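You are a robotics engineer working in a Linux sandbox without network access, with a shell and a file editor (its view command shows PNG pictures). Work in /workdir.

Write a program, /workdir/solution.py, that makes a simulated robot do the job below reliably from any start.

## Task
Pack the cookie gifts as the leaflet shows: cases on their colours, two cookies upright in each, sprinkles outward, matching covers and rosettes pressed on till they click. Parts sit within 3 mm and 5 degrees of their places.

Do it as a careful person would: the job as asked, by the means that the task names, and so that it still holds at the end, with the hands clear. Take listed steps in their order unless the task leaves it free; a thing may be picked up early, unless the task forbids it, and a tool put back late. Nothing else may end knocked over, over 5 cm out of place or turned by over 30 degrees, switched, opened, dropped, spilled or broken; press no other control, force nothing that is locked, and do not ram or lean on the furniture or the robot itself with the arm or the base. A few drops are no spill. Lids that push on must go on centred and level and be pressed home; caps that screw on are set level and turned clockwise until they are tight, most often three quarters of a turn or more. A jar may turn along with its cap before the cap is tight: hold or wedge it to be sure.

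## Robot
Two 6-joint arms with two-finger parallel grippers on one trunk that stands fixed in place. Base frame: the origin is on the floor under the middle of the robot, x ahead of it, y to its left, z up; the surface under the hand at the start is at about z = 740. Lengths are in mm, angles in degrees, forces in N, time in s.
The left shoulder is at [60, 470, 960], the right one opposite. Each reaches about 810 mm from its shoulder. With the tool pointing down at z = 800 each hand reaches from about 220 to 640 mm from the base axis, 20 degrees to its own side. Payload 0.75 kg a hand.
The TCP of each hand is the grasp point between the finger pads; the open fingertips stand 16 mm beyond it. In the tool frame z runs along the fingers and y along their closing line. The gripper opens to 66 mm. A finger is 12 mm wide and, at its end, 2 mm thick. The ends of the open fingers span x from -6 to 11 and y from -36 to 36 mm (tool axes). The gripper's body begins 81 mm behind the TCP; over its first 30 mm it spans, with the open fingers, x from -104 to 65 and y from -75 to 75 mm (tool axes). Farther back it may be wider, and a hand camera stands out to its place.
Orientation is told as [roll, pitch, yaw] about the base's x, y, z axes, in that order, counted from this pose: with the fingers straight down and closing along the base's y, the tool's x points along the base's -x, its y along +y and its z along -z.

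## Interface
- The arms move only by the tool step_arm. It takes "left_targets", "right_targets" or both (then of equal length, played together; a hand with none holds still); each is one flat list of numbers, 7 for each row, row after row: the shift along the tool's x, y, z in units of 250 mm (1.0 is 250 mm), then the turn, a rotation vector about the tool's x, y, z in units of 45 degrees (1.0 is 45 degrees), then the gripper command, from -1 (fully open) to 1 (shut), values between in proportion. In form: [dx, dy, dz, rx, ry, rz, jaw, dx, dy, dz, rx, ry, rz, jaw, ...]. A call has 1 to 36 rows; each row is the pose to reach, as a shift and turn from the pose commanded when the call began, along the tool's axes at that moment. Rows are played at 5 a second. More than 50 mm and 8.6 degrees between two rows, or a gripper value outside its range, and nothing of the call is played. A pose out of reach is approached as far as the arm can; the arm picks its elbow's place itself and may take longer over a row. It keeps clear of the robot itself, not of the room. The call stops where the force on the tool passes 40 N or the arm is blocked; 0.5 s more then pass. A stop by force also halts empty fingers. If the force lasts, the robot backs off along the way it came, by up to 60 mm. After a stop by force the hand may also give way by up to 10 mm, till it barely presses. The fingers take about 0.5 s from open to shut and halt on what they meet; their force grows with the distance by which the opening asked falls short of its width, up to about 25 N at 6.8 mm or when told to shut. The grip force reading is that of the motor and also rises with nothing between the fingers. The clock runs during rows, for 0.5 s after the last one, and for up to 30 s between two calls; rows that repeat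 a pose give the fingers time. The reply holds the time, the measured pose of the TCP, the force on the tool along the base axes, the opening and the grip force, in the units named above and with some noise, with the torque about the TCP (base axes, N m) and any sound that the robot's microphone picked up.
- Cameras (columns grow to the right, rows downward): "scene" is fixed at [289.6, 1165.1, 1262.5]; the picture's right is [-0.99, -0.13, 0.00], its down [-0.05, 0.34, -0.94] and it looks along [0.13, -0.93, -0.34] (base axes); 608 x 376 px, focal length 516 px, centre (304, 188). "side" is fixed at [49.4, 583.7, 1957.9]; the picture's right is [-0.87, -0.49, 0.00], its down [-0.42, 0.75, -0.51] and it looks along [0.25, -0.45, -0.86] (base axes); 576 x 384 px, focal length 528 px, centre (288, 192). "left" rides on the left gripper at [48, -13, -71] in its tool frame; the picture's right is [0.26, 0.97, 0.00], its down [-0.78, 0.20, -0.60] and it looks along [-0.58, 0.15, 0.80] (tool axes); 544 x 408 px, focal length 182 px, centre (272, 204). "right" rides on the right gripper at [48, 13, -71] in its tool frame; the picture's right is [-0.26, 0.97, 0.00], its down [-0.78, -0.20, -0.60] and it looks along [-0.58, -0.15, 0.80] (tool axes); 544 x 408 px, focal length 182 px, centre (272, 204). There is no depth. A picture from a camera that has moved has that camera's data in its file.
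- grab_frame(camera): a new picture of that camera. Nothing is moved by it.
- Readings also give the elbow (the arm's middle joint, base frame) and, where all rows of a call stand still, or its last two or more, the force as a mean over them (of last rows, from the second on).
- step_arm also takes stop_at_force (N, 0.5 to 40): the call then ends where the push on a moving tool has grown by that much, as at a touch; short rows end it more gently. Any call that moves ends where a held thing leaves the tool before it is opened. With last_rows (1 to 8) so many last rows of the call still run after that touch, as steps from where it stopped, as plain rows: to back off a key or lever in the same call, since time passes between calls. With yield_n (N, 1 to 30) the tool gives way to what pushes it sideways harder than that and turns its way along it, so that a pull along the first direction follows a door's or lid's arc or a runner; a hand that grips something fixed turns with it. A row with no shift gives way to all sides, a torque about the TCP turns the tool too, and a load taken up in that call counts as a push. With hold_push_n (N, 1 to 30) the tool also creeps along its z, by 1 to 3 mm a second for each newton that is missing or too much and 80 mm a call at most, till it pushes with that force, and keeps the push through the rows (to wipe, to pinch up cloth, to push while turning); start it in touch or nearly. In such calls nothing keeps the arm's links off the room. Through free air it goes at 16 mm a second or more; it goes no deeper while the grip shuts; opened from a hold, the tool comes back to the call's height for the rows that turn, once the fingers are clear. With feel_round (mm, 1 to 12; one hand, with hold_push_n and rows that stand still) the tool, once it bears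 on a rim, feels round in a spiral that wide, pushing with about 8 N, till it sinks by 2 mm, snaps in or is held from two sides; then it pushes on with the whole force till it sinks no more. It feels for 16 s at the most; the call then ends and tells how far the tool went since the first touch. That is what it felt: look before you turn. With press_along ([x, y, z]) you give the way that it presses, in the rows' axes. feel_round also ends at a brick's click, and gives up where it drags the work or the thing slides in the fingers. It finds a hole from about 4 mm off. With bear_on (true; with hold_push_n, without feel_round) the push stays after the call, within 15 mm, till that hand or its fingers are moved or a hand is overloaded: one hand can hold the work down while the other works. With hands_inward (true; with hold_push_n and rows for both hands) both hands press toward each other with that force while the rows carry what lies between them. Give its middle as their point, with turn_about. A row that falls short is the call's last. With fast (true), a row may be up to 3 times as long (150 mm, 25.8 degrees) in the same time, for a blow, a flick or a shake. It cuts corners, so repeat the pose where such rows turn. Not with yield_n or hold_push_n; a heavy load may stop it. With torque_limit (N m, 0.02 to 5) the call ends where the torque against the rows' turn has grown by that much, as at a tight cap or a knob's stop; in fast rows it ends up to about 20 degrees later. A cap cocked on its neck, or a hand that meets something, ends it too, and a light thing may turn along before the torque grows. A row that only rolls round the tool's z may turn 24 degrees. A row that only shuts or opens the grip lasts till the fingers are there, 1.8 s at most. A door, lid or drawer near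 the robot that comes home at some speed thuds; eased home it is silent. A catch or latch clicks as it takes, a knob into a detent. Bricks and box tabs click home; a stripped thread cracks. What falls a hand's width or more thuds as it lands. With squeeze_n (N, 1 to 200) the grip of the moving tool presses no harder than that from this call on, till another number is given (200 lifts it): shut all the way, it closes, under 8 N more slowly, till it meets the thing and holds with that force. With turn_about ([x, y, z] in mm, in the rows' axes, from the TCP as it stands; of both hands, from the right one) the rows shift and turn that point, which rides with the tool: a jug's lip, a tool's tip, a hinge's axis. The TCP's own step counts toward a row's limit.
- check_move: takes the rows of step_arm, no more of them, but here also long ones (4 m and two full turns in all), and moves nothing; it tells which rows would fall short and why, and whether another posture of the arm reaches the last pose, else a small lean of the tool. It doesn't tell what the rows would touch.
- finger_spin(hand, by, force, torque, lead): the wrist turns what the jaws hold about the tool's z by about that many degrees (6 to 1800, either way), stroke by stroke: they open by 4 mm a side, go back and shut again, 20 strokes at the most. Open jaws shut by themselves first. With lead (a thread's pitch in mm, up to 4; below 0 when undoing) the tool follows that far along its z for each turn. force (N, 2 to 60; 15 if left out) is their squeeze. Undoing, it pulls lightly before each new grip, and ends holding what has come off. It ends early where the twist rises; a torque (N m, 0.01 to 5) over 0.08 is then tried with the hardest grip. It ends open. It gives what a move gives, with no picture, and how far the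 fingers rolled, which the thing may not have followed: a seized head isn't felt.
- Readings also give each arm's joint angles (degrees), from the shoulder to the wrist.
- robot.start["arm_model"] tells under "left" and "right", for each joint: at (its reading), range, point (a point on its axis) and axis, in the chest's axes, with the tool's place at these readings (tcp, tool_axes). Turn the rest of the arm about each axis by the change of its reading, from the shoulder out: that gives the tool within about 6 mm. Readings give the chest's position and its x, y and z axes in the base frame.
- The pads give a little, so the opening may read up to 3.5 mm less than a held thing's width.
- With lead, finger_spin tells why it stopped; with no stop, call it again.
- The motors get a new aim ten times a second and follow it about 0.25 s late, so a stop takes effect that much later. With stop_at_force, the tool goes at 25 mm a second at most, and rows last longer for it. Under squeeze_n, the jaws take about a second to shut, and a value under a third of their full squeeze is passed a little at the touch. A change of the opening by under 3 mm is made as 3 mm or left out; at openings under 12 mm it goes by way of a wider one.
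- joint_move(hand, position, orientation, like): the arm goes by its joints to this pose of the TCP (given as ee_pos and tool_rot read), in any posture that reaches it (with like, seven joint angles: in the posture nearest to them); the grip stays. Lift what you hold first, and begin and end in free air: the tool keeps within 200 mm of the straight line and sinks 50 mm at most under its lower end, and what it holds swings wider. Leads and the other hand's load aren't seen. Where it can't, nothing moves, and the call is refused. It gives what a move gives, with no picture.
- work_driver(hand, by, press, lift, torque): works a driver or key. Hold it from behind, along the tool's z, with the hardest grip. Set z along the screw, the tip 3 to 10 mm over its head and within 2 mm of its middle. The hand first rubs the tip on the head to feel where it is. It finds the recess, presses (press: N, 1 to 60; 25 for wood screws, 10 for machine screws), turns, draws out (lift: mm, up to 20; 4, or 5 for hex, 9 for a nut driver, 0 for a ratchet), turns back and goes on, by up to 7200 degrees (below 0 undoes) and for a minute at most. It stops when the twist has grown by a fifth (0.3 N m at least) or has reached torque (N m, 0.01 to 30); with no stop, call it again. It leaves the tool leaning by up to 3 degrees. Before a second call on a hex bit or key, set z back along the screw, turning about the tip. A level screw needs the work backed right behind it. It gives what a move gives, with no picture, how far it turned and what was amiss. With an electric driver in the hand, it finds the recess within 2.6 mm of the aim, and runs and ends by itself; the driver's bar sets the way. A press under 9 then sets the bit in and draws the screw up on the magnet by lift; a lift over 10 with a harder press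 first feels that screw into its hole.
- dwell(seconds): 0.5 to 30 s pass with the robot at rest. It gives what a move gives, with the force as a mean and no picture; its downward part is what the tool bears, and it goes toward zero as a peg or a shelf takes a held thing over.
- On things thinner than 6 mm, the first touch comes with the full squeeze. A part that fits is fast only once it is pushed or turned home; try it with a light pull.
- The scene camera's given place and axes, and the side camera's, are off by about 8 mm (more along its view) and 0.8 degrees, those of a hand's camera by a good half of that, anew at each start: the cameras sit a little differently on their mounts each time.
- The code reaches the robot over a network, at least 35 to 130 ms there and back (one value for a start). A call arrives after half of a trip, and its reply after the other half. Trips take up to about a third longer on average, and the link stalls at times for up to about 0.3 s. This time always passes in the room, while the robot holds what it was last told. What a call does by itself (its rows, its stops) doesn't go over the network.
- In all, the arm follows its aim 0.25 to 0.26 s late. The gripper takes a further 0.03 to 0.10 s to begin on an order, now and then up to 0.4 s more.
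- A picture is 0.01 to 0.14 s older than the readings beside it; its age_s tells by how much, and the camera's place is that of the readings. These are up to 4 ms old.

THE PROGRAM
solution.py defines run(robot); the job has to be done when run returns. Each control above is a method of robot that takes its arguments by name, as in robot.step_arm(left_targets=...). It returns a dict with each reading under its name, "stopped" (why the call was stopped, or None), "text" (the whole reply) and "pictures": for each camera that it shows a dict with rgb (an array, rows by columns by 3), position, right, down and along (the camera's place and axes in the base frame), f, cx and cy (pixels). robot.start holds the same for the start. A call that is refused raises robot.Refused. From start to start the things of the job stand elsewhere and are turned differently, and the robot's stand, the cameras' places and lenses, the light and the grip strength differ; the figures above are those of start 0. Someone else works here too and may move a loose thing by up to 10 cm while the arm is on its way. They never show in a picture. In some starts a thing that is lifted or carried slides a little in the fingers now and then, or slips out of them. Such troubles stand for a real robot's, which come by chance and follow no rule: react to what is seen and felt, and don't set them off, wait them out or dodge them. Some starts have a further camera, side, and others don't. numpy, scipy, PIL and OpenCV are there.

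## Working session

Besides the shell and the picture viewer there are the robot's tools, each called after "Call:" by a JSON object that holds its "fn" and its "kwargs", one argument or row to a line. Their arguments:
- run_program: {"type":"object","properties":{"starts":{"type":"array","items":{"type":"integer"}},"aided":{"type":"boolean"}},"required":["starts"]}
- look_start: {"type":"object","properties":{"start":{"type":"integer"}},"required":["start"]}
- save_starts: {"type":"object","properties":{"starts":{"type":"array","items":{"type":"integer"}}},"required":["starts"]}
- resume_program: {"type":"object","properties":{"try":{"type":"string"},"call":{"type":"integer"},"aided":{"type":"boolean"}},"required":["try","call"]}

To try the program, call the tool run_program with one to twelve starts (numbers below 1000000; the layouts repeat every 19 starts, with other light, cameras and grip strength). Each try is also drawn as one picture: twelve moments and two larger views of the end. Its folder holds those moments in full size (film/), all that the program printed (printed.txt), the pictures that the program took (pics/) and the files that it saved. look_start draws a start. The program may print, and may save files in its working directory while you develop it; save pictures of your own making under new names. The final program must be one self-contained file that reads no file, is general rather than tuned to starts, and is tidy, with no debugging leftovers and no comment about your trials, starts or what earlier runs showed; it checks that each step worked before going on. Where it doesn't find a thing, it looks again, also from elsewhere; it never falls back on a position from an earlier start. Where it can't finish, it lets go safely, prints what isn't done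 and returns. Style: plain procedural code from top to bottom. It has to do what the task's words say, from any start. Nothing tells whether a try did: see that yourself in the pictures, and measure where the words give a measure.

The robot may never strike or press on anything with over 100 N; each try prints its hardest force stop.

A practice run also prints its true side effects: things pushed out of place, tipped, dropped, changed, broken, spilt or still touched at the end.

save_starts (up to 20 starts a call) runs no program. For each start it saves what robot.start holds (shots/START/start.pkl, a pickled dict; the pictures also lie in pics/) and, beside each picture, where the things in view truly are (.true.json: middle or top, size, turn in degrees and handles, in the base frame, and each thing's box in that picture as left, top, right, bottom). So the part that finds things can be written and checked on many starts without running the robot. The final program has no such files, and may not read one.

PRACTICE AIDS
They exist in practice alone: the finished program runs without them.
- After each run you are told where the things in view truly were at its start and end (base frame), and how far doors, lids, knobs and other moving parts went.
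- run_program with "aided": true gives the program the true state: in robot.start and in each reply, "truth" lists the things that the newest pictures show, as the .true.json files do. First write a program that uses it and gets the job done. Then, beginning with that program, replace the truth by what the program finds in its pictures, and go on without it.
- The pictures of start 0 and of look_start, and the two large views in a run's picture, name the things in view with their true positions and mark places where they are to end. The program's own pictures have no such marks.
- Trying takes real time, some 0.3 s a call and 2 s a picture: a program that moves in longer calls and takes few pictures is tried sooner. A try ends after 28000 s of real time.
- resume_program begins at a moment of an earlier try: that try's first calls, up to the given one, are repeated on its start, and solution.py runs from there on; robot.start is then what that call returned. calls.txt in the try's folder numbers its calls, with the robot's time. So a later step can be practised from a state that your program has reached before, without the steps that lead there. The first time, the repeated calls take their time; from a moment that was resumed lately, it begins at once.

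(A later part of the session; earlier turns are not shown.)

View /workdir/tmp/a.png

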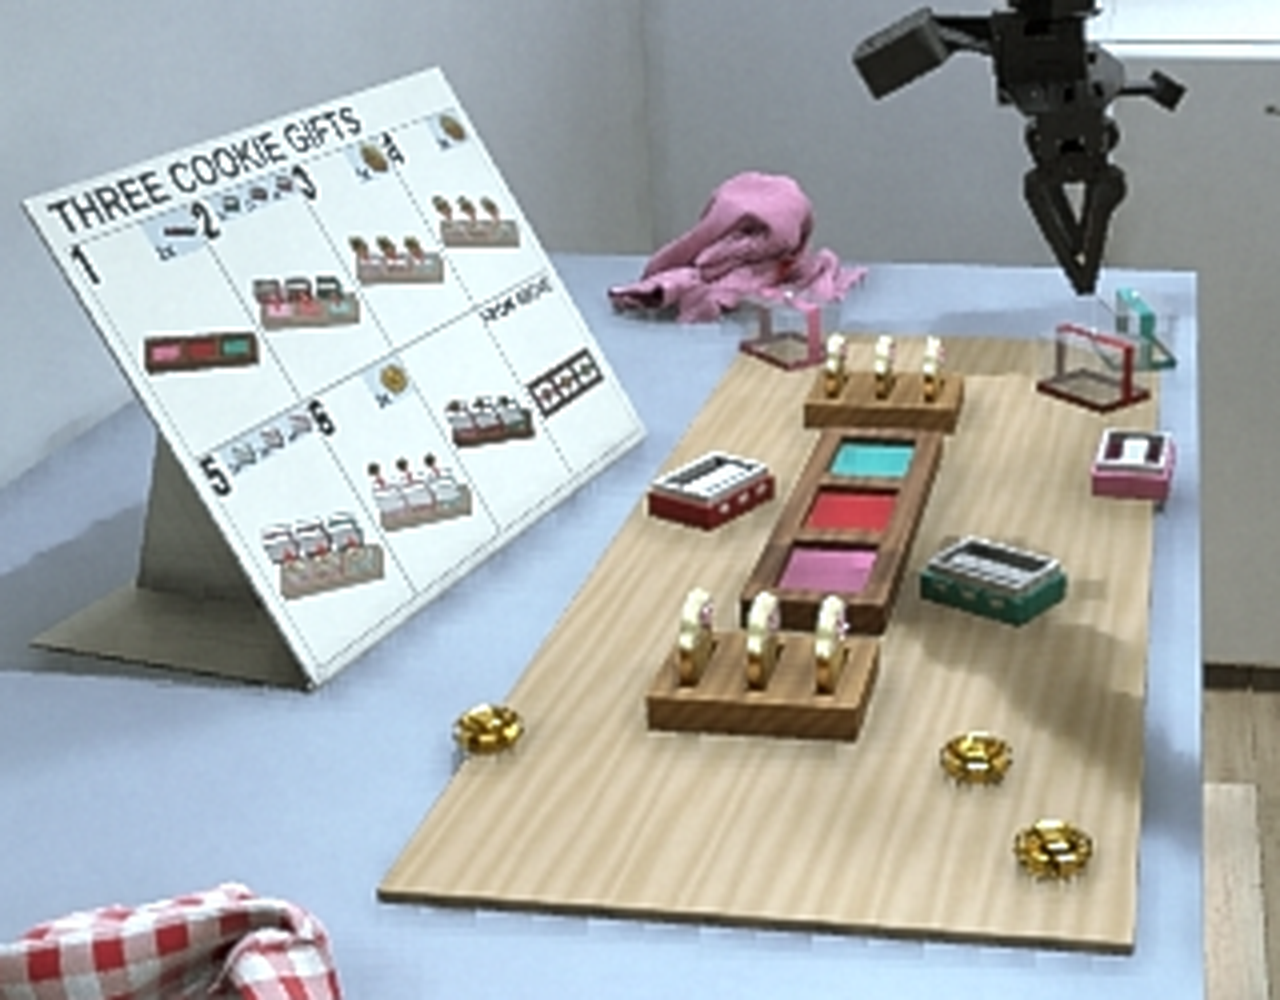

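View /workdir/tmp/b.png

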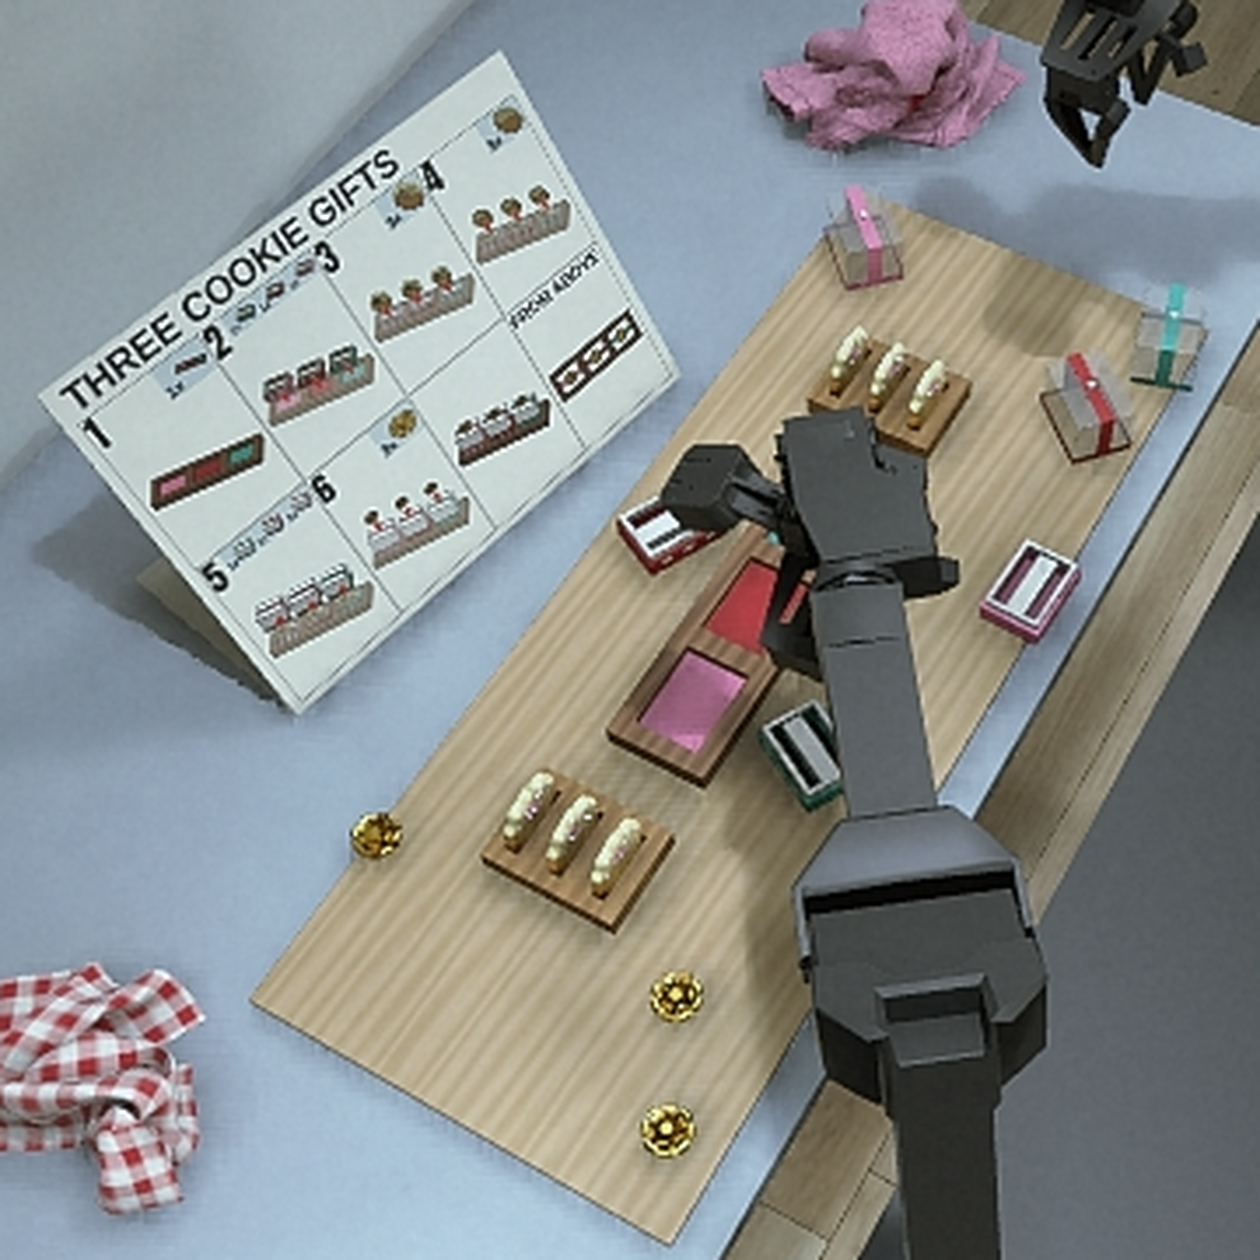

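View /workdir/tmp/c.png

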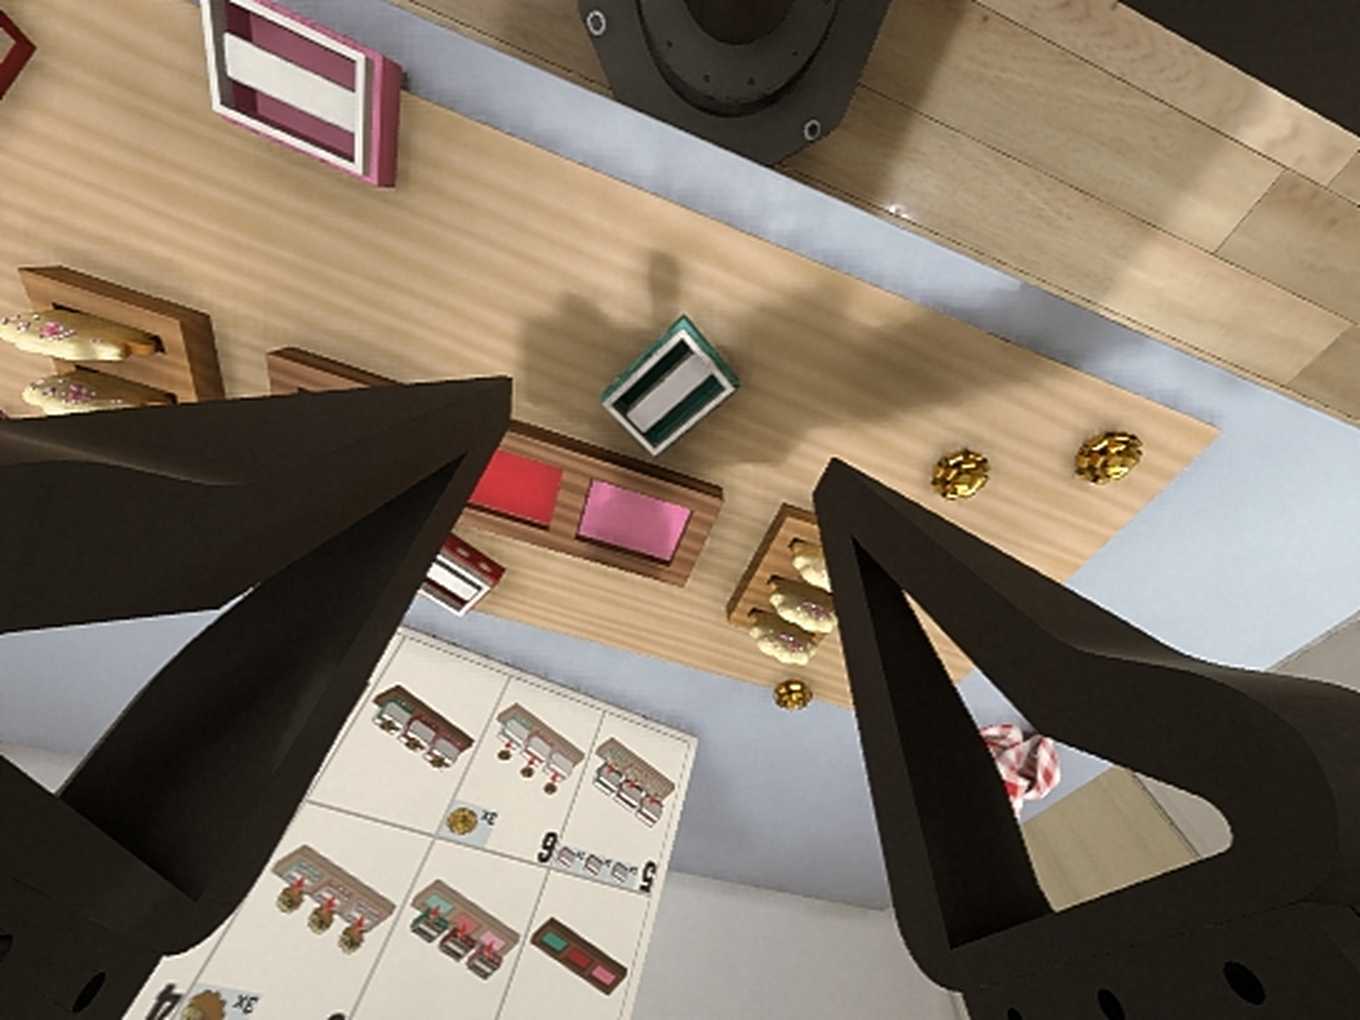

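```bash
cd /workdir; cat > tmp/lay.py <<'E'
import json,glob,pickle
import numpy as np
for s in range(19):
    th={}
    for f in glob.glob(f'shots/{s}/pics/*.true.json'):
        for t in json.load(open(f))['things']:
            th[(t['name'],tuple(t['centre']))]=t
    st=pickle.load(open(f'shots/{s}/start.pkl','rb'))
    print('== start',s,len(st['pictures']),np.round(st['left_ee_pos']),np.round(st['right_ee_pos']), st['pictures']['scene']['position'], st['pictures']['scene']['f'])
    o=[];seen=0
    for k in sorted(th):
        t=th[k]
        if t['name']=='gift cookie':
            seen+=1
            if seen>2: continue
        o.append('%s(%d,%d,%d y%d%s)'%(t['name'].replace('cookie case','case').replace('striped ','').replace('gift ','').replace('gold ','').replace('display ',''),*t['centre'],t['yaw'],' T%d'%t['tilt'] if t['tilt'] not in(0,90) else ''))
    print('   ',' '.join(o))
E
python3 tmp/lay.py | tail -24
python3 - <<'E'
from PIL import Image
ims=[Image.open(f'/workdir/shots/{s}/pics/000_scene.png') for s in range(1,13)]
W=Image.new('RGB',(608*3,376*4))
for i,im in enumerate(ims): W.paste(im,(608*(i%3),376*(i//3)))
W.save('/workdir/tmp/a.png')
E
```

```text
== start 7 4 [ 327.  132. 1012.] [ 332. -116.  987.] [  78.3 1178.8 1340.7] 516.5
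    cookie(454,-145,780 y-91) cookie(463,315,780 y-91) stand(485,85,758 y-91) rosette(373,451,755 y46) rosette(385,345,755 y-153) rosette(582,430,755 y-55) pink case(323,-157,760 y-103) pink cover(469,-342,774 y-92) red case(318,248,760 y63) red cover(618,-265,774 y-102) teal case(349,97,760 y60) teal cover(328,-314,774 y94)
== start 8 4 [ 349.   43. 1016.] [ 327. -261. 1048.] [ 329.3  809.3 1088.8] 465.2
    cookie(455,-252,780 y-91) cookie(460,208,780 y-91) stand(483,-22,758 y-91) rosette(327,312,755 y22) rosette(549,299,755 y-161) rosette(619,266,755 y121) pink case(318,-219,760 y-134) pink cover(462,-448,774 y104) red case(345,141,760 y96) red cover(598,-325,774 y-75) teal case(389,-31,760 y178) teal cover(595,-421,774 y73)
== start 9 4 [ 288.   -0. 1034.] [ 360. -408. 1027.] [ 100.2  742.5 1123.9] 446.2
    cookie(409,-300,780 y-90) cookie(409,160,780 y-90) stand(450,-97,758 y93) rosette(277,297,755 y66) rosette(406,251,755 y-176) rosette(552,197,755 y97) pink case(335,-237,760 y-126) pink cover(414,-481,774 y92) red case(278,64,760 y-178) red cover(606,-324,771 y109 T9) teal case(295,-50,760 y113) teal cover(494,-475,774 y10)
== start 10 4 [ 333.  116. 1040.] [ 348. -231. 1075.] [ 120.1 -777.7 1248.9] 516.5
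    cookie(461,-238,780 y-90) cookie(461,222,780 y-90) stand(426,62,758 y176) rosette(348,282,755 y102) rosette(365,340,755 y127) rosette(483,299,755 y88) pink case(338,-142,760 y-80) pink cover(532,-379,774 y-11) red case(602,-35,760 y8) red cover(655,-318,772 y-168 T8) teal case(345,214,760 y-7) teal cover(357,-335,774 y-141)
== start 11 4 [ 327.  134. 1056.] [ 274.  -90. 1084.] [ 114.4  947.2 1093.9] 475.4
    cookie(409,-100,780 y-90) cookie(409,360,780 y-90) stand(407,99,758 y170) rosette(373,503,755 y-70) rosette(416,435,755 y2) rosette(597,379,752 y161 T18) pink case(283,-143,760 y-127) pink cover(452,-279,774 y-9) red case(465,236,760 y-96) red cover(562,-260,774 y25) teal case(557,227,760 y131) teal cover(273,-267,774 y-76)
== start 12 4 [345.  65. 960.] [ 460. -320.  984.] [  200.6 -1218.2  1201.5] 516.5
    cookie(409,-200,780 y-90) cookie(409,260,780 y-90) stand(435,30,758 y-90) rosette(268,283,755 y-23) rosette(497,342,755 y-114) rosette(576,334,755 y180) pink case(264,-103,760 y174) pink cover(560,-146,774 y-118) red case(337,223,760 y-103) red cover(316,-290,774 y-152) teal case(268,53,760 y-32) teal cover(602,-313,772 y122 T9)
== start 13 4 [347.  62. 990.] [ 356. -218. 1036.] [ 210.8 -860.2 1268.2] 448.0
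    cookie(461,-245,780 y-90) cookie(462,215,780 y-90) stand(488,-15,758 y-90) rosette(336,348,755 y-96) rosette(459,312,755 y-10) rosette(522,299,755 y-81) pink case(339,-246,760 y-64) pink cover(666,-291,770 y-177 T7) red case(610,136,760 y129) red cover(645,-378,773 y141 T10) teal case(319,7,760 y-14) teal cover(373,-430,774 y85)
== start 14 4 [ 279.   75. 1046.] [ 361. -210. 1050.] [ 105.   887.7 1214.8] 476.3
    cookie(448,296,780 y-89) cookie(455,-164,780 y-89) stand(478,67,758 y-89) rosette(336,413,755 y-145) rosette(479,380,755 y-117) rosette(598,366,755 y113) pink case(376,-66,760 y-15) pink cover(613,-200,774 y-145) red case(336,67,760 y105) red cover(350,-319,774 y-100) teal case(317,273,760 y-123) teal cover(371,-221,774 y-24)
== start 15 4 [ 341.   90. 1035.] [ 384. -298. 1032.] [ 249.4 -971.1 1220.3] 466.4
    cookie(459,-250,780 y-90) cookie(459,210,780 y-90) stand(485,-20,758 y-90) rosette(365,323,755 y-135) rosette(455,317,755 y-174) rosette(681,305,747 y-14) pink case(343,-265,760 y-85) pink cover(490,-475,771 y45 T7) red case(577,-13,760 y91) red cover(663,-368,770 y-102 T11) teal case(327,14,760 y-90) teal cover(365,-525,766 y17)
== start 16 4 [348.  48. 960.] [ 388. -288. 1038.] [ 160.9 -890.1 1168.4] 516.5
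    cookie(460,-243,780 y-91) cookie(470,217,780 y-91) stand(491,-14,758 y-91) rosette(362,263,755 y-98) rosette(561,292,755 y73) rosette(638,288,755 y-58) pink case(328,-246,760 y-77) pink cover(479,-442,774 y-14) red case(386,205,760 y-1) red cover(563,-380,774 y-91) teal case(341,-13,760 y103) teal cover(650,-335,772 y136 T8)
== start 17 4 [ 348.   52. 1020.] [ 449. -330. 1015.] [ 197.7 -838.9 1229.1] 458.5
    cookie(454,-238,780 y-90) cookie(455,222,780 y-90) stand(481,-8,758 y-90) rosette(299,363,755 y85) rosette(321,272,755 y130) rosette(502,327,755 y-27) pink case(359,-227,760 y-27) pink cover(516,-344,774 y-34) red case(360,4,760 y117) red cover(652,-311,771 y-30 T7) teal case(603,-25,760 y118) teal cover(347,-378,774 y57)
== start 18 4 [346.  64. 994.] [ 444. -309. 1026.] [ 246.9 -936.1 1120. ] 516.5
    cookie(453,-203,780 y-90) cookie(453,257,780 y-90) stand(540,18,758 y-111) rosette(302,394,755 y143) rosette(348,322,755 y-167) rosette(486,382,755 y18) pink case(324,-236,760 y-111) pink cover(580,-339,774 y-173) red case(607,226,760 y-15) red cover(496,-432,771 y-67 T7) teal case(306,37,760 y-77) teal cover(339,-390,774 y130)
```

View /workdir/tmp/a.png

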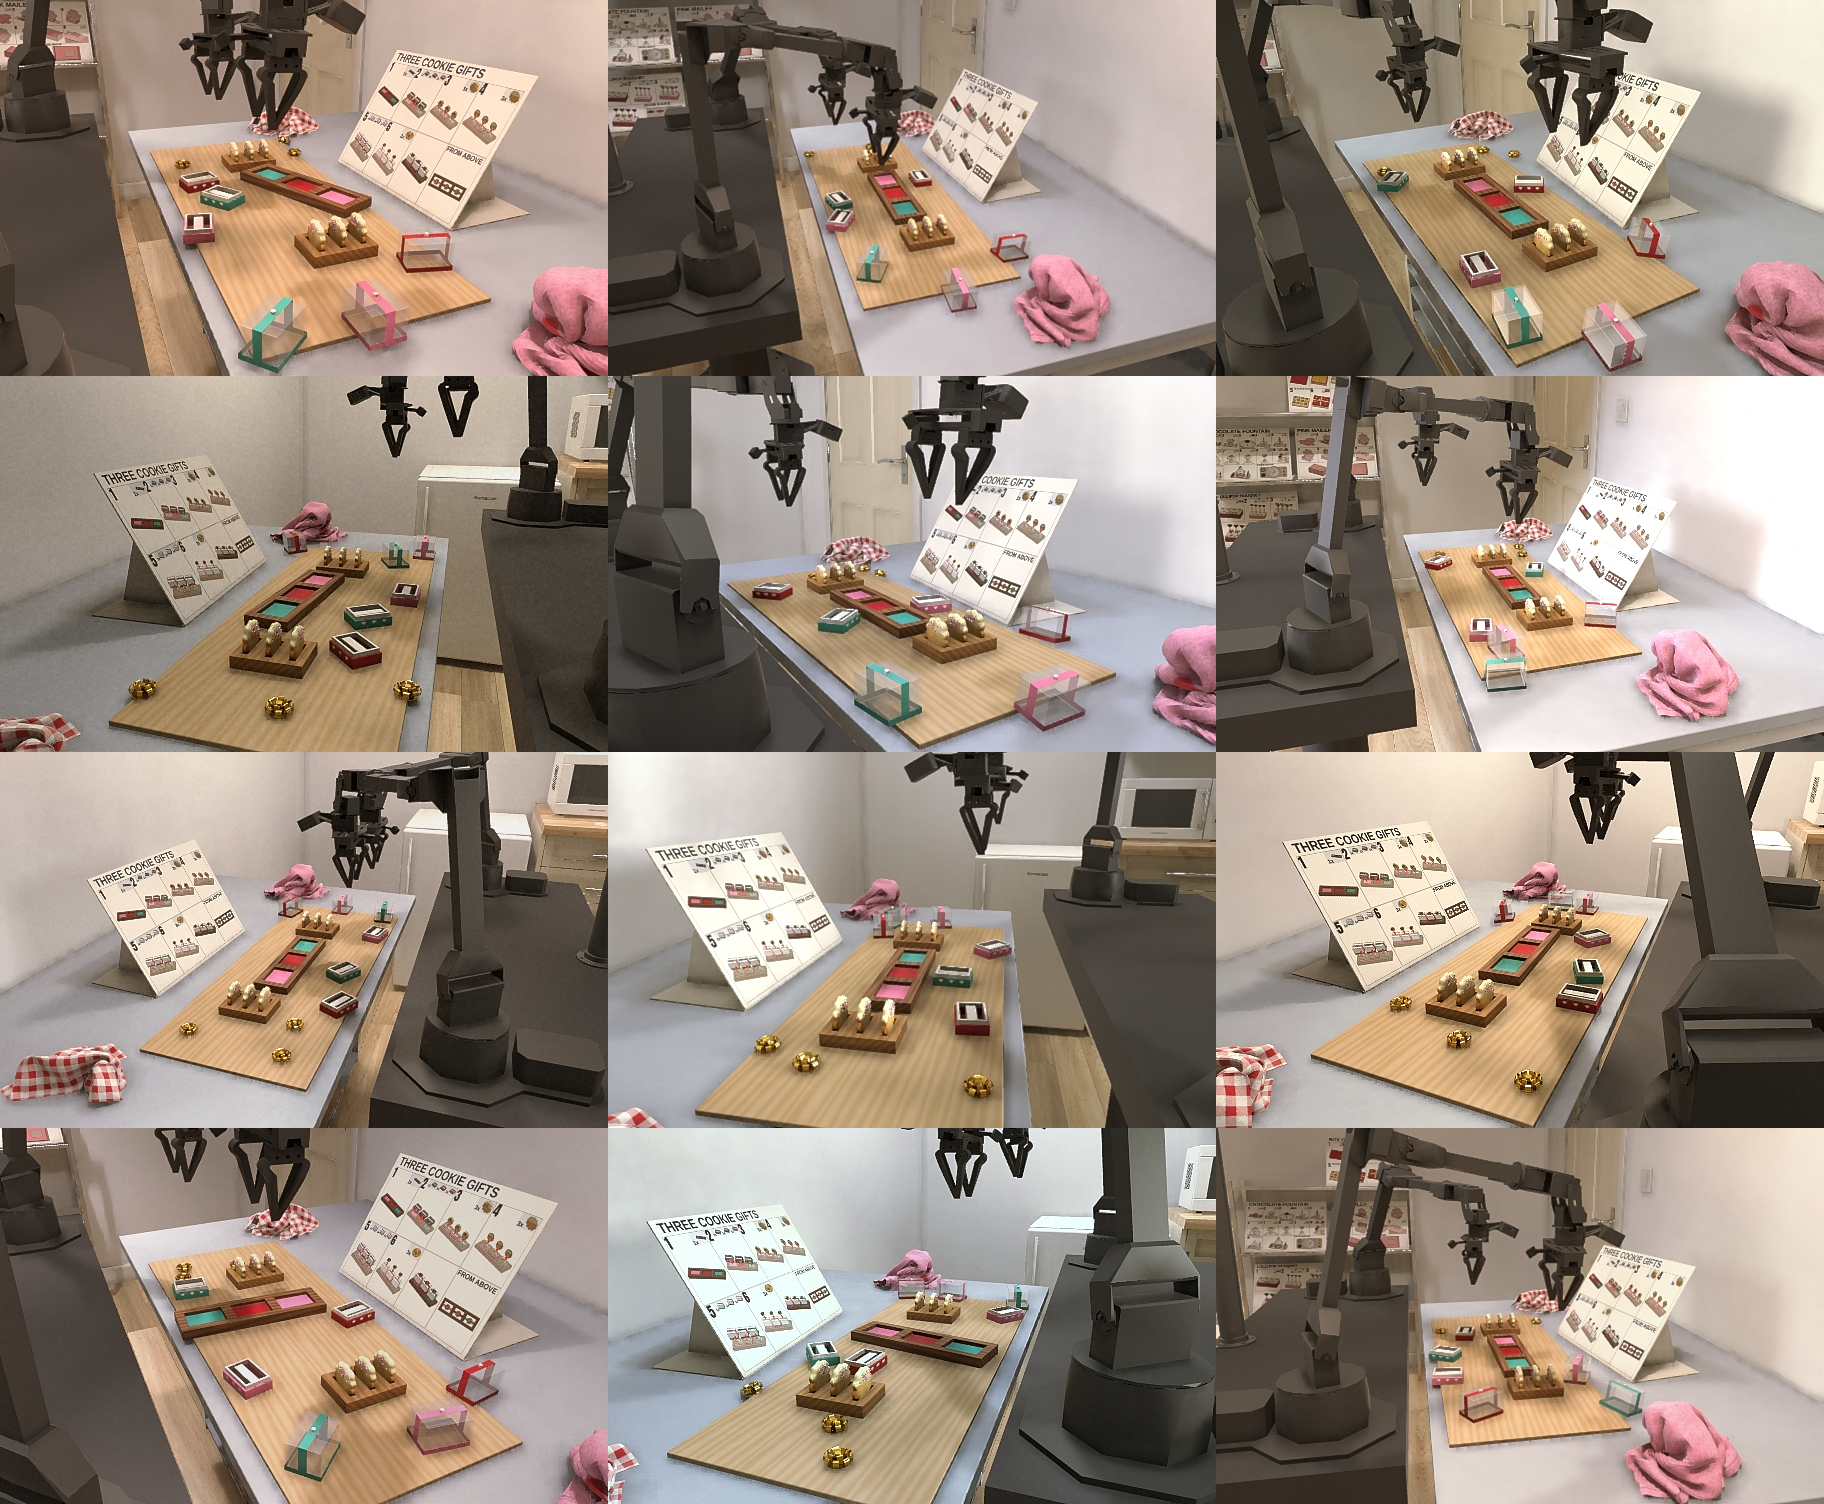

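```bash
cd /workdir; mkdir -p dev; cat > dev/base.py <<'E'
import numpy as np, pickle, time, os
from scipy.spatial.transform import Rotation as Rot
R0=np.diag([-1.,1.,-1.])
def rpy2R(r): return Rot.from_euler('xyz',r,degrees=True).as_matrix()@R0
def R2rpy(R): return Rot.from_matrix(R@R0).as_euler('xyz',degrees=True)
def rv(v): return Rot.from_rotvec(np.radians(v)).as_matrix()
def logR(R): return np.degrees(Rot.from_matrix(R).as_rotvec())
LOG=[]
class St: pass
S=St()
def note(tag,r,pics=()):
    d={k:v for k,v in r.items() if k!='pictures'}
    d['tag']=tag; d['cmd']={h:(S.cmd[h][0].copy(),S.cmd[h][1].copy()) for h in S.cmd}
    d['pictures']={c:dict(r['pictures'][c]) for c in pics}
    for c in pics: d['pictures'][c]['rgb']=np.array(r['pictures'][c]['rgb'])
    LOG.append(d)
def save(): pickle.dump(LOG,open('log.pkl','wb'))
def pose(r,h): return np.array(r[h+'_ee_pos'],float),rpy2R(r[h+'_tool_rot'])
def init(robot):
    S.robot=robot; S.r=robot.start
    S.cmd={h:pose(robot.start,h) for h in('left','right')}; S.jaw={'left':-1.,'right':-1.}
def move(h,p,R,jaw=None,step=30,astep=7,hold=1,tag='move',**kw):
    p=np.array(p,float)
    if jaw is not None: S.jaw[h]=jaw
    while True:
        p0,Rc=S.cmd[h]
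        d=Rc.T@(p-p0); w=logR(Rc.T@R)
        n=max(1,int(np.ceil(max(np.linalg.norm(d)/step,np.linalg.norm(w)/astep))))
        m=min(n,36-hold); rows=[]
        for i in list(range(1,m+1))+[m]*hold: rows+=list(d*i/n/250)+list(w*i/n/45)+[S.jaw[h]]
        t=time.time()
        r=S.robot.step_arm(**{h+'_targets':[float(x) for x in rows]},**kw)
        S.cmd[h]=(p0+Rc@d*m/n,Rc@rv(w*m/n)); S.r=r; note(tag,r)
        pm,Rm=pose(r,h)
        print(tag,h,'t',r['time'],'real %.2f'%(time.time()-t),'err',np.round(pm-S.cmd[h][0],1),np.round(logR(Rm@S.cmd[h][1].T),1),'F',r[h+'_ft_force'],'w',r[h+'_width'],r['stopped'],list(r['pictures']))
        if m==n or r['stopped']: return r
def grab(c,tag='pic'):
    t=time.time(); r=S.robot.grab_frame(camera=c); S.r=r; note(tag,r,[c]); print('grab',len(LOG)-1,c,tag,'real %.2f'%(time.time()-t)); return r
def thing(r,name,near=None):
    ts=[t for t in r['truth'] if name in t['name']] if isinstance(r['truth'],list) else [t for t in r['truth']['things'] if name in t['name']]
    if near is not None: ts.sort(key=lambda t:np.linalg.norm(np.array(t['centre'][:2])-near))
    return ts[0]
E
cat > dev/e1.py <<'E'
def run(robot):
    init(robot)
    print(robot.start.keys()); print(robot.start['truth']); print([a for a in dir(robot) if not a.startswith('__')])
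    try:
        r=move('left',[400,200,900],rpy2R([0,0,0])); print(r['text']); print(r.keys()); print(r.get('truth'))
        r=grab('left'); print(r['text']); print(r.keys()); print(r.get('truth'))
        print(robot.check_move(left_targets=[-1,0,0,0,0,0,-1]))
        # leaflet
        move('left',[600,60,930],rpy2R([0,-55,0])); grab('left','leaflet')
        move('left',[640,-10,900],rpy2R([0,-55,0])); grab('left','leaflet')
        move('left',[560,60,900],rpy2R([0,-45,0]))
        move('left',[387,66,850],rpy2R([0,0,-29])); grab('left','case')
        move('left',[387,66,800],rpy2R([0,0,-29])); grab('left','case')
        move('left',[387,66,800],rpy2R([0,0,-119])); grab('left','case')
        move('left',[387,66,860],rpy2R([0,0,0]))
        move('left',[470,70,840],rpy2R([0,-10,0])); grab('left','stand')
        move('left',[485,70,800],rpy2R([0,-10,0])); grab('left','stand')
        move('left',[440,200,860],rpy2R([0,0,0]))
        move('left',[440,210,830],rpy2R([0,0,0])); grab('left','cookie')
        move('left',[410,210,800],rpy2R([0,-25,0])); grab('left','cookie')
        move('left',[440,210,860],rpy2R([0,0,0]))
        move('left',[459,210,845],rpy2R([0,0,-90])); grab('left','cookie')
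        move('left',[377,269,860],rpy2R([0,0,0]))
        move('left',[377,269,790],rpy2R([0,0,0])); grab('left','rosette')
        move('left',[367,269,785],rpy2R([0,-30,0])); grab('left','rosette')
        move('left',[367,269,900],rpy2R([0,0,0]))
        move('right',[345,-309,880],rpy2R([0,0,-42])); grab('right','cover')
        move('right',[345,-309,830],rpy2R([0,0,-42])); grab('right','cover')
        move('right',[345,-309,830],rpy2R([0,0,48])); grab('right','cover')
        move('right',[345,-309,900],rpy2R([0,0,0]))
    finally: save()
E
cat dev/base.py dev/e1.py > solution.py
```

```text
(no output)
```

Call:
{"fn": "run_program", "kwargs": {
  "starts": [0],
  "aided": true
}}

```text
start 0: the program ran to its end; ended at 50 s after 40 calls; force stops 0; side effects: none; picture: runs/002_start0/film.png
truly, at the start (base frame, mm): gift display stand middle [485.0, -20.0, 758.0], turned -90.0 degrees; pink cookie case middle [310.0, -136.0, 760.0], turned 87.0 degrees; gift cookie middle [459.0, 210.0, 780.0], turned -90.0 degrees; gift cookie middle [459.0, -250.0, 780.0], turned -90.0 degrees; red cookie case middle [583.0, -55.0, 760.0], turned -116.0 degrees; gift cookie middle [495.0, 210.0, 780.0], turned -90.0 degrees; gift cookie middle [495.0, -250.0, 780.0], turned -90.0 degrees; teal cookie case middle [387.0, 66.0, 760.0], turned -29.0 degrees; gift cookie middle [531.0, 210.0, 780.0], turned -90.0 degrees; gift cookie middle [531.0, -250.0, 780.0], turned -90.0 degrees; pink striped cover middle [592.0, -382.0, 774.0], turned -45.0 degrees; gold rosette middle [628.0, 270.0, 755.0], turned -71.0 degrees; red striped cover middle [345.0, -309.0, 774.0], turned -42.0 degrees; gold rosette middle [334.0, 349.0, 755.0], turned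 25.0 degrees; teal striped cover middle [317.0, -407.0, 774.0], turned -73.0 degrees; gold rosette middle [377.0, 269.0, 755.0], turned 8.0 degrees
truly, at the end (base frame, mm): gift display stand middle [485.0, -20.0, 758.0], turned -90.0 degrees; pink cookie case middle [310.0, -136.0, 760.0], turned 87.0 degrees; gift cookie middle [459.0, 210.0, 780.0], turned -90.0 degrees; gift cookie middle [459.0, -250.0, 780.0], turned -90.0 degrees; red cookie case middle [583.0, -55.0, 760.0], turned -116.0 degrees; gift cookie middle [495.0, 210.0, 780.0], turned -90.0 degrees; gift cookie middle [495.0, -250.0, 780.0], turned -90.0 degrees; teal cookie case middle [387.0, 66.0, 760.0], turned -29.0 degrees; gift cookie middle [531.0, 210.0, 780.0], turned -90.0 degrees; gift cookie middle [531.0, -250.0, 780.0], turned -90.0 degrees; pink striped cover middle [592.0, -382.0, 774.0], turned -45.0 degrees; gold rosette middle [628.0, 270.0, 755.0], turned -71.0 degrees; red striped cover middle [404.0, -348.0, 774.0], turned -45.0 degrees; gold rosette middle [334.0, 349.0, 755.0], turned 25.0 degrees; teal striped cover middle [317.0, -407.0, 774.0], turned -73.0 degrees; gold rosette middle [377.0, 269.0, 755.0], turned 8.0 degrees
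  18.6] [-0.6 -0.1 -0.1] F [-3.2, 2.7, 1.1] w 66.0 None []
grab 5 left leaflet real 0.95
move left t 7.6 real 1.28 err [-19.9  31.1   1.5] [ 0.9  0.9 -0.1] F [8.1, -8.4, -4.2] w 66.0 None []
move left t 10.0 real 2.00 err [-16.8  30.6  12.9] [-0.4 -0.3 -0. ] F [0.8, -0.4, -1.4] w 66.0 None []
grab 8 left case real 0.87
move left t 11.3 real 1.11 err [-16.   29.5  18.3] [-0.7 -0.5 -0. ] F [1.3, -1.3, 2.6] w 66.0 None []
grab 10 left case real 1.04
move left t 14.7 real 2.97 err [-16.8  29.8  16.6] [-0.6 -0.3  0.3] F [-4.5, 4.5, 1.9] w 66.0 None []
grab 12 left case real 0.87
move left t 19.1 real 3.89 err [-20.1  32.9   1.5] [ 0.8  0.7 -0.5] F [1.5, -2.1, -4.0] w 66.0 None []
move left t 20.5 real 1.90 err [-20.   33.3  16.2] [-0.1  0.6  0.3] F [-6.5, 7.2, 0.4] w 66.0 None []
grab 15 left stand real 0.82
move left t 21.8 real 0.89 err [-21.7  30.1  15.7] [-0.1  0.6  0.2] F [-6.4, 6.1, 2.1] w 66.0 None []
grab 17 left stand real 0.75
move left t 23.8 real 2.10 err [-17.4  30.3   5.7] [-0.   0.4 -0. ] F [8.4, -4.5, -2.0] w 66.0 None []
move left t 25.0 real 1.22 err [-16.9  28.4  18. ] [-0.6 -0.5 -0. ] F [0.8, 0.3, 2.6] w 66.0 None []
grab 20 left cookie real 1.06
move left t 26.7 real 1.78 err [-16.9  31.6   9.1] [0.2 0.6 0.3] F [4.9, -4.7, -4.2] w 66.0 None []
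grab 22 left cookie real 0.84
move left t 28.4 real 1.49 err [-19.8  31.   13.7] [-0.6 -0.2 -0.2] F [-5.8, 4.4, -0.7] w 66.0 None []
move left t 31.8 real 2.86 err [-20.8  30.4  15.1] [-0.5  0.1 -0.2] F [-6.2, 3.5, 0.7] w 66.0 None []
grab 25 left cookie real 1.13
move left t 35.2 real 3.23 err [-18.7  29.1   9.3] [-0.2  0.5 -0.3] F [6.7, -3.3, -2.3] w 66.0 None []
move left t 36.6 real 1.33 err [-14.3  27.6  17.3] [-0.7 -0.6 -0.1] F [1.3, -0.6, 2.9] w 66.0 None []
grab 28 left rosette real 0.97
move left t 38.4 real 1.99 err [-16.3  28.1  12.6] [-0.7  0.1  0.1] F [4.0, -3.1, -3.7] w 66.0 None []
grab 30 left rosette real 1.21
move left t 40.3 real 2.08 err [-20.9  30.8   7.7] [-0.2  0.7 -0.3] F [-0.5, -0.6, -4.9] w 66.0 None []
move right t 42.5 real 2.34 err [3.7 0.4 7.6] [ 0.4 -0.8  0.3] F [1.1, -0.4, 3.4] w 66.0 None []
grab 33 right cover real 1.42
move right t 43.8 real 1.78 err [4.1 1.  5.6] [ 0.4 -0.8  0.3] F [2.5, -0.1, 4.0] w 66.0 None []
grab 35 right cover real 1.36
move right t 47.3 real 4.09 err [2.8 0.7 2.8] [ 0.4 -0.5 -0.4] F [0.6, 0.8, 1.5] w 66.0 None []
grab 37 right cover real 0.95
move right t 49.6 real 2.25 err [-2.8 -1.2 -5.9] [-0.5  0.8  0.5] F [-0.7, 0.0, -4.8] w 66.0 None []
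```

```bash
cd /workdir; ls runs/002_start0 runs/002_start0/pics | head -40; cut -c1-900 runs/002_start0/printed.txt | head -62; head -8 runs/002_start0/calls.txt | cut -c1-200
```

```text
runs/002_start0:
calls.txt
film
film.png
log.pkl
pics
printed.txt
solution.py

runs/002_start0/pics:
000_left.json
000_left.png
000_right.json
000_right.png
000_scene.json
000_scene.png
000_side.json
000_side.png
002_left.json
002_left.png
005_left.json
005_left.png
008_left.json
008_left.png
011_left.json
011_left.png
014_left.json
014_left.png
016_left.json
016_left.png
020_left.json
020_left.png
022_left.json
022_left.png
026_left.json
026_left.png
028_left.json
028_left.png
032_left.json
032_left.png
dict_keys(['stopped', 'text', 'time', 'left_ee_pos', 'left_tool_rot', 'left_ft_force', 'left_moment', 'left_width', 'left_grip_force', 'left_joint angles', 'left_elbow', 'right_ee_pos', 'right_tool_rot', 'right_ft_force', 'right_moment', 'right_width', 'right_grip_force', 'right_joint angles', 'right_elbow', 'chest position', 'chest axes', 'truth', 'pictures', 'arm_model'])
[{'name': 'gift display stand', 'centre': [485.0, -20.0, 758.0], 'size': [290.0, 84.0, 20.0], 'yaw': -90.0, 'tilt': 0, 'foot_top_z': [748.0, 768.0]}, {'name': 'pink cookie case', 'centre': [310.0, -136.0, 760.0], 'size': [71.0, 51.0, 24.0], 'yaw': 87.0, 'tilt': 0, 'foot_top_z': [748.0, 772.0]}, {'name': 'gift cookie', 'centre': [459.0, 210.0, 780.0], 'size': [54.0, 54.0, 8.0], 'yaw': -90.0, 'tilt': 90, 'foot_top_z': [753.0, 807.0]}, {'name': 'gift cookie', 'centre': [459.0, -250.0, 780.0], 'size': [54.0, 54.0, 8.0], 'yaw': -90.0, 'tilt': 90, 'foot_top_z': [753.0, 807.0]}, {'name': 'red cookie case', 'centre': [583.0, -55.0, 760.0], 'size': [71.0, 51.0, 24.0], 'yaw': -116.0, 'tilt': 0, 'foot_top_z': [748.0, 772.0]},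 {'name': 'gift cookie', 'centre': [495.0, 210.0, 780.0], 'size': [54.0, 54.0, 8.0], 'yaw': -90.0, 'tilt': 90, 'foot_top_z': [753.0, 807.0]}, {'name': 'gift cookie', 'centre': 
['Refused', '_answer', '_n', 'start']
move left t 2.0 real 1.62 err [-0.6  0.5 -6.4] [0.4 0.6 0.2] F [7.8, -6.4, -2.1] w 66.0 None []
time: 2.0
left_ee_pos: [399.4, 200.5, 893.6]
left_tool_rot: [0.4, 0.6, 0.2]
left_ft_force: [7.8, -6.4, -2.1]
left_moment: [0.19, 0.1, -0.05]
left_width: 66.0
left_grip_force: 0.0
left_joint angles: [38.4, 21.0, 0.0, 93.6, 0.1, 66.1, 38.5]
left_elbow: [188.0, 369.0, 1218.9]
right_ee_pos: [363.1, -324.9, 1058.1]
right_tool_rot: [-0.2, 0.8, 0.1]
right_ft_force: [2.0, 0.6, 0.8]
right_moment: [-0.16, 0.09, 0.0]
right_width: 66.0
right_grip_force: 0.0
right_joint angles: [25.5, -4.0, 0.0, 95.0, 0.1, 89.8, 25.3]
right_elbow: [95.1, -453.1, 1263.0]
left joints allow a turn about the tool's z of: [210.0, -130.0]
chest position: [-0.0, 0.0, 960.1]
chest axes: [[1.0, 0.0, 0.0], [0.0, 1.0, 0.0], [0.0, 0.0, 1.0]]
dict_keys(['stopped', 'text', 'time', 'left_ee_pos', 'left_tool_rot', 'left_ft_force', 'left_moment', 'left_width', 'left_grip_force', 'left_joint angles', 'left_elbow', 'right_ee_pos', 'right_tool_rot', 'right_ft_force', 'right_moment', 'right_width', 'right_grip_force', 'right_joint angles', 'right_elbow', "left joints allow a turn about the tool's z of", 'chest position', 'chest axes', 'truth', 'pictures'])
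[{'name': 'gift display stand', 'centre': [485.0, -20.0, 758.0], 'size': [290.0, 84.0, 20.0], 'yaw': -90.0, 'tilt': 0, 'foot_top_z': [748.0, 768.0]}, {'name': 'pink cookie case', 'centre': [310.0, -136.0, 760.0], 'size': [71.0, 51.0, 24.0], 'yaw': 87.0, 'tilt': 0, 'foot_top_z': [748.0, 772.0]}, {'name': 'gift cookie', 'centre': [459.0, 210.0, 780.0], 'size': [54.0, 54.0, 8.0], 'yaw': -90.0, 'tilt': 90, 'foot_top_z': [753.0, 807.0]}, {'name': 'gift cookie', 'centre': [459.0, -250.0, 780.0], 'size': [54.0, 54.0, 8.0], 'yaw': -90.0, 'tilt': 90, 'foot_top_z': [753.0, 807.0]}, {'name': 'red cookie case', 'centre': [583.0, -55.0, 760.0], 'size': [71.0, 51.0, 24.0], 'yaw': -116.0, 'tilt': 0, 'foot_top_z': [748.0, 772.0]}, {'name': 'gift cookie', 'centre': [495.0, 210.0, 780.0], 'size': [54.0, 54.0, 8.0], 'yaw': -90.0, 'tilt': 90, 'foot_top_z': [753.0, 807.0]}, {'name': 'gift cookie', 'centre': 
grab 1 left pic real 1.14
taken
dict_keys(['stopped', 'text', 'taken', 'truth', 'pictures'])
[{'name': 'gift display stand', 'centre': [485.0, -20.0, 758.0], 'size': [290.0, 84.0, 20.0], 'yaw': -90.0, 'tilt': 0, 'foot_top_z': [748.0, 768.0]}, {'name': 'pink cookie case', 'centre': [310.0, -136.0, 760.0], 'size': [71.0, 51.0, 24.0], 'yaw': 87.0, 'tilt': 0, 'foot_top_z': [748.0, 772.0]}, {'name': 'gift cookie', 'centre': [459.0, 210.0, 780.0], 'size': [54.0, 54.0, 8.0], 'yaw': -90.0, 'tilt': 90, 'foot_top_z': [753.0, 807.0]}, {'name': 'gift cookie', 'centre': [459.0, -250.0, 780.0], 'size': [54.0, 54.0, 8.0], 'yaw': -90.0, 'tilt': 90, 'foot_top_z': [753.0, 807.0]}, {'name': 'red cookie case', 'centre': [583.0, -55.0, 760.0], 'size': [71.0, 51.0, 24.0], 'yaw': -116.0, 'tilt': 0, 'foot_top_z': [748.0, 772.0]}, {'name': 'gift cookie', 'centre': [495.0, 210.0, 780.0], 'size': [54.0, 54.0, 8.0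], 'yaw': -90.0, 'tilt': 90, 'foot_top_z': [753.0, 807.0]}, {'name': 'gift cookie', 'centre': 
{'stopped': None, 'text': 'left hand would fall short: row 1 (row 1: the arm is stretched; short by 67.0 mm and 0.0 degrees; no clear posture reaches the last pose from here)', 'left hand would fall short': 'row 1 (row 1: the arm is stretched; short by 67.0 mm and 0.0 degrees; no clear posture reaches the last pose from here)', 'truth': [{'name': 'gift display stand', 'centre': [485.0, -20.0, 758.0], 'size': [290.0, 84.0, 20.0], 'yaw': -90.0, 'tilt': 0, 'foot_top_z': [748.0, 768.0]}, {'name': 'pink cookie case', 'centre': [310.0, -136.0, 760.0], 'size': [71.0, 51.0, 24.0], 'yaw': 87.0, 'tilt': 0, 'foot_top_z': [748.0, 772.0]}, {'name': 'gift cookie', 'centre': [459.0, 210.0, 780.0], 'size': [54.0, 54.0, 8.0], 'yaw': -90.0, 'tilt': 90, 'foot_top_z': [753.0, 807.0]}, {'name': 'gift cookie', 'centre': [459.0, -250.0, 780.0], 'size': [54.0, 54.0, 8.0], 'yaw': -90.0, 'tilt': 90, 'foot_top_z':
move left t 4.7 real 2.11 err [-0.6  1.8  2.5] [-0.2  0.6  0.4] F [-8.1, 8.6, 1.0] w 66.0 None []
grab 3 left leaflet real 0.80
move left t 5.9 real 1.06 err [-16.9  28.9  18.6] [-0.6 -0.1 -0.1] F [-3.2, 2.7, 1.1] w 66.0 None []
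grab 5 left leaflet real 0.95
move left t 7.6 real 1.28 err [-19.9  31.1   1.5] [ 0.9  0.9 -0.1] F [8.1, -8.4, -4.2] w 66.0 None []
move left t 10.0 real 2.00 err [-16.8  30.6  12.9] [-0.4 -0.3 -0. ] F [0.8, -0.4, -1.4] w 66.0 None []
grab 8 left case real 0.87
move left t 11.3 real 1.11 err [-16.   29.5  18.3] [-0.7 -0.5 -0. ] F [1.3, -1.3, 2.6] w 66.0 None []
grab 10 left case real 1.04
move left t 14.7 real 2.97 err [-16.8  29.8  16.6] [-0.6 -0.3  0.3] F [-4.5, 4.5, 1.9] w 66.0 None []
grab 12 left case real 0.87
move left t 19.1 real 3.89 err [-20.1  32.9   1.5] [ 0.8  0.7 -0.5] F [1.5, -2.1, -4.0] w 66.0 None []
move left t 20.5 real 1.90 err [-20.   33.3  16.2] [-0.1  0.6  0.3] F [-6.5, 7.2, 0.4] w 66.0 None []
grab 15 left stand real 0.82
move left t 21.8 real 0.89 err [-21.7  30.1  15.7] [-0.1  0.6  0.2] F [-6.4, 6.1, 2.1] w 66.0 None []
grab 17 left stand real 0.75
move left t 23.8 real 2.10 err [-17.4  30.3   5.7] [-0.   0.4 -0. ] F [8.4, -4.5, -2.0] w 66.0 None []
move left t 25.0 real 1.22 err [-16.9  28.4  18. ] [-0.6 -0.5 -0. ] F [0.8, 0.3, 2.6] w 66.0 None []
grab 20 left cookie real 1.06
move left t 26.7 real 1.78 err [-16.9  31.6   9.1] [0.2 0.6 0.3] F [4.9, -4.7, -4.2] w 66.0 None []
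grab 22 left cookie real 0.84
move left t 28.4 real 1.49 err [-19.8  31.   13.7] [-0.6 -0.2 -0.2] F [-5.8, 4.4, -0.7] w 66.0 None []
move left t 31.8 real 2.86 err [-20.8  30.4  15.1] [-0.5  0.1 -0.2] F [-6.2, 3.5, 0.7] w 66.0 None []
grab 25 left cookie real 1.13
move left t 35.2 real 3.23 err [-18.7  29.1   9.3] [-0.2  0.5 -0.3] F [6.7, -3.3, -2.3] w 66.0 None []
move left t 36.6 real 1.33 err [-14.3  27.6  17.3] [-0.7 -0.6 -0.1] F [1.3, -0.6, 2.9] w 66.0 None []
grab 28 left rosette real 0.97
move left t 38.4 real 1.99 err [-16.3  28.1  12.6] [-0.7  0.1  0.1] F [4.0, -3.1, -3.7] w 66.0 None []
grab 30 left rosette real 1.21
move left t 40.3 real 2.08 err [-20.9  30.8   7.7] [-0.2  0.7 -0.3] F [-0.5, -0.6, -4.9] w 66.0 None []
move right t 42.5 real 2.34 err [3.7 0.4 7.6] [ 0.4 -0.8  0.3] F [1.1, -0.4, 3.4] w 66.0 None []
1 2.0 s step_arm
2 2.0 s grab_frame
3 2.1 s check_move
4 4.7 s step_arm
5 4.8 s grab_frame
6 5.9 s step_arm
7 5.9 s grab_frame
8 7.6 s step_arm
```

```bash
cd /workdir; cat > dev/mont.py <<'E'
import sys,pickle,numpy as np,cv2
from PIL import Image
def mont(ims,out,cols=2,scale=1.0,labels=None):
    ims=[cv2.resize(np.ascontiguousarray(i),None,fx=scale,fy=scale,interpolation=cv2.INTER_CUBIC) for i in ims]
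    h=max(i.shape[0] for i in ims); w=max(i.shape[1] for i in ims); rows=(len(ims)+cols-1)//cols
    W=np.zeros((h*rows,w*cols,3),np.uint8)
    for k,i in enumerate(ims):
        if labels: cv2.putText(i,str(labels[k]),(4,16),0,0.5,(255,255,0),1)
        W[h*(k//cols):h*(k//cols)+i.shape[0],w*(k%cols):w*(k%cols)+i.shape[1]]=i
    Image.fromarray(W).save(out)
if __name__=='__main__':
    L=pickle.load(open(sys.argv[1]+'/log.pkl','rb')); idx=[int(a) for a in sys.argv[2].split(',')]
    sc=float(sys.argv[3]); cols=int(sys.argv[4]); crop=[int(a) for a in sys.argv[5].split(',')] if len(sys.argv)>5 else None
    ims=[list(L[i]['pictures'].values())[0]['rgb'] for i in idx]
    if crop: ims=[i[crop[1]:crop[3],crop[0]:crop[2]] for i in ims]
    mont(ims,'/workdir/tmp/a.png',cols,sc,[f"{i} {L[i]['tag']}" for i in idx])
E
python3 dev/mont.py runs/002_start0 3,5,8,10,12,15,17,20,22,25,28,30,33,35,37 1 3
```

```text
(no output)
```

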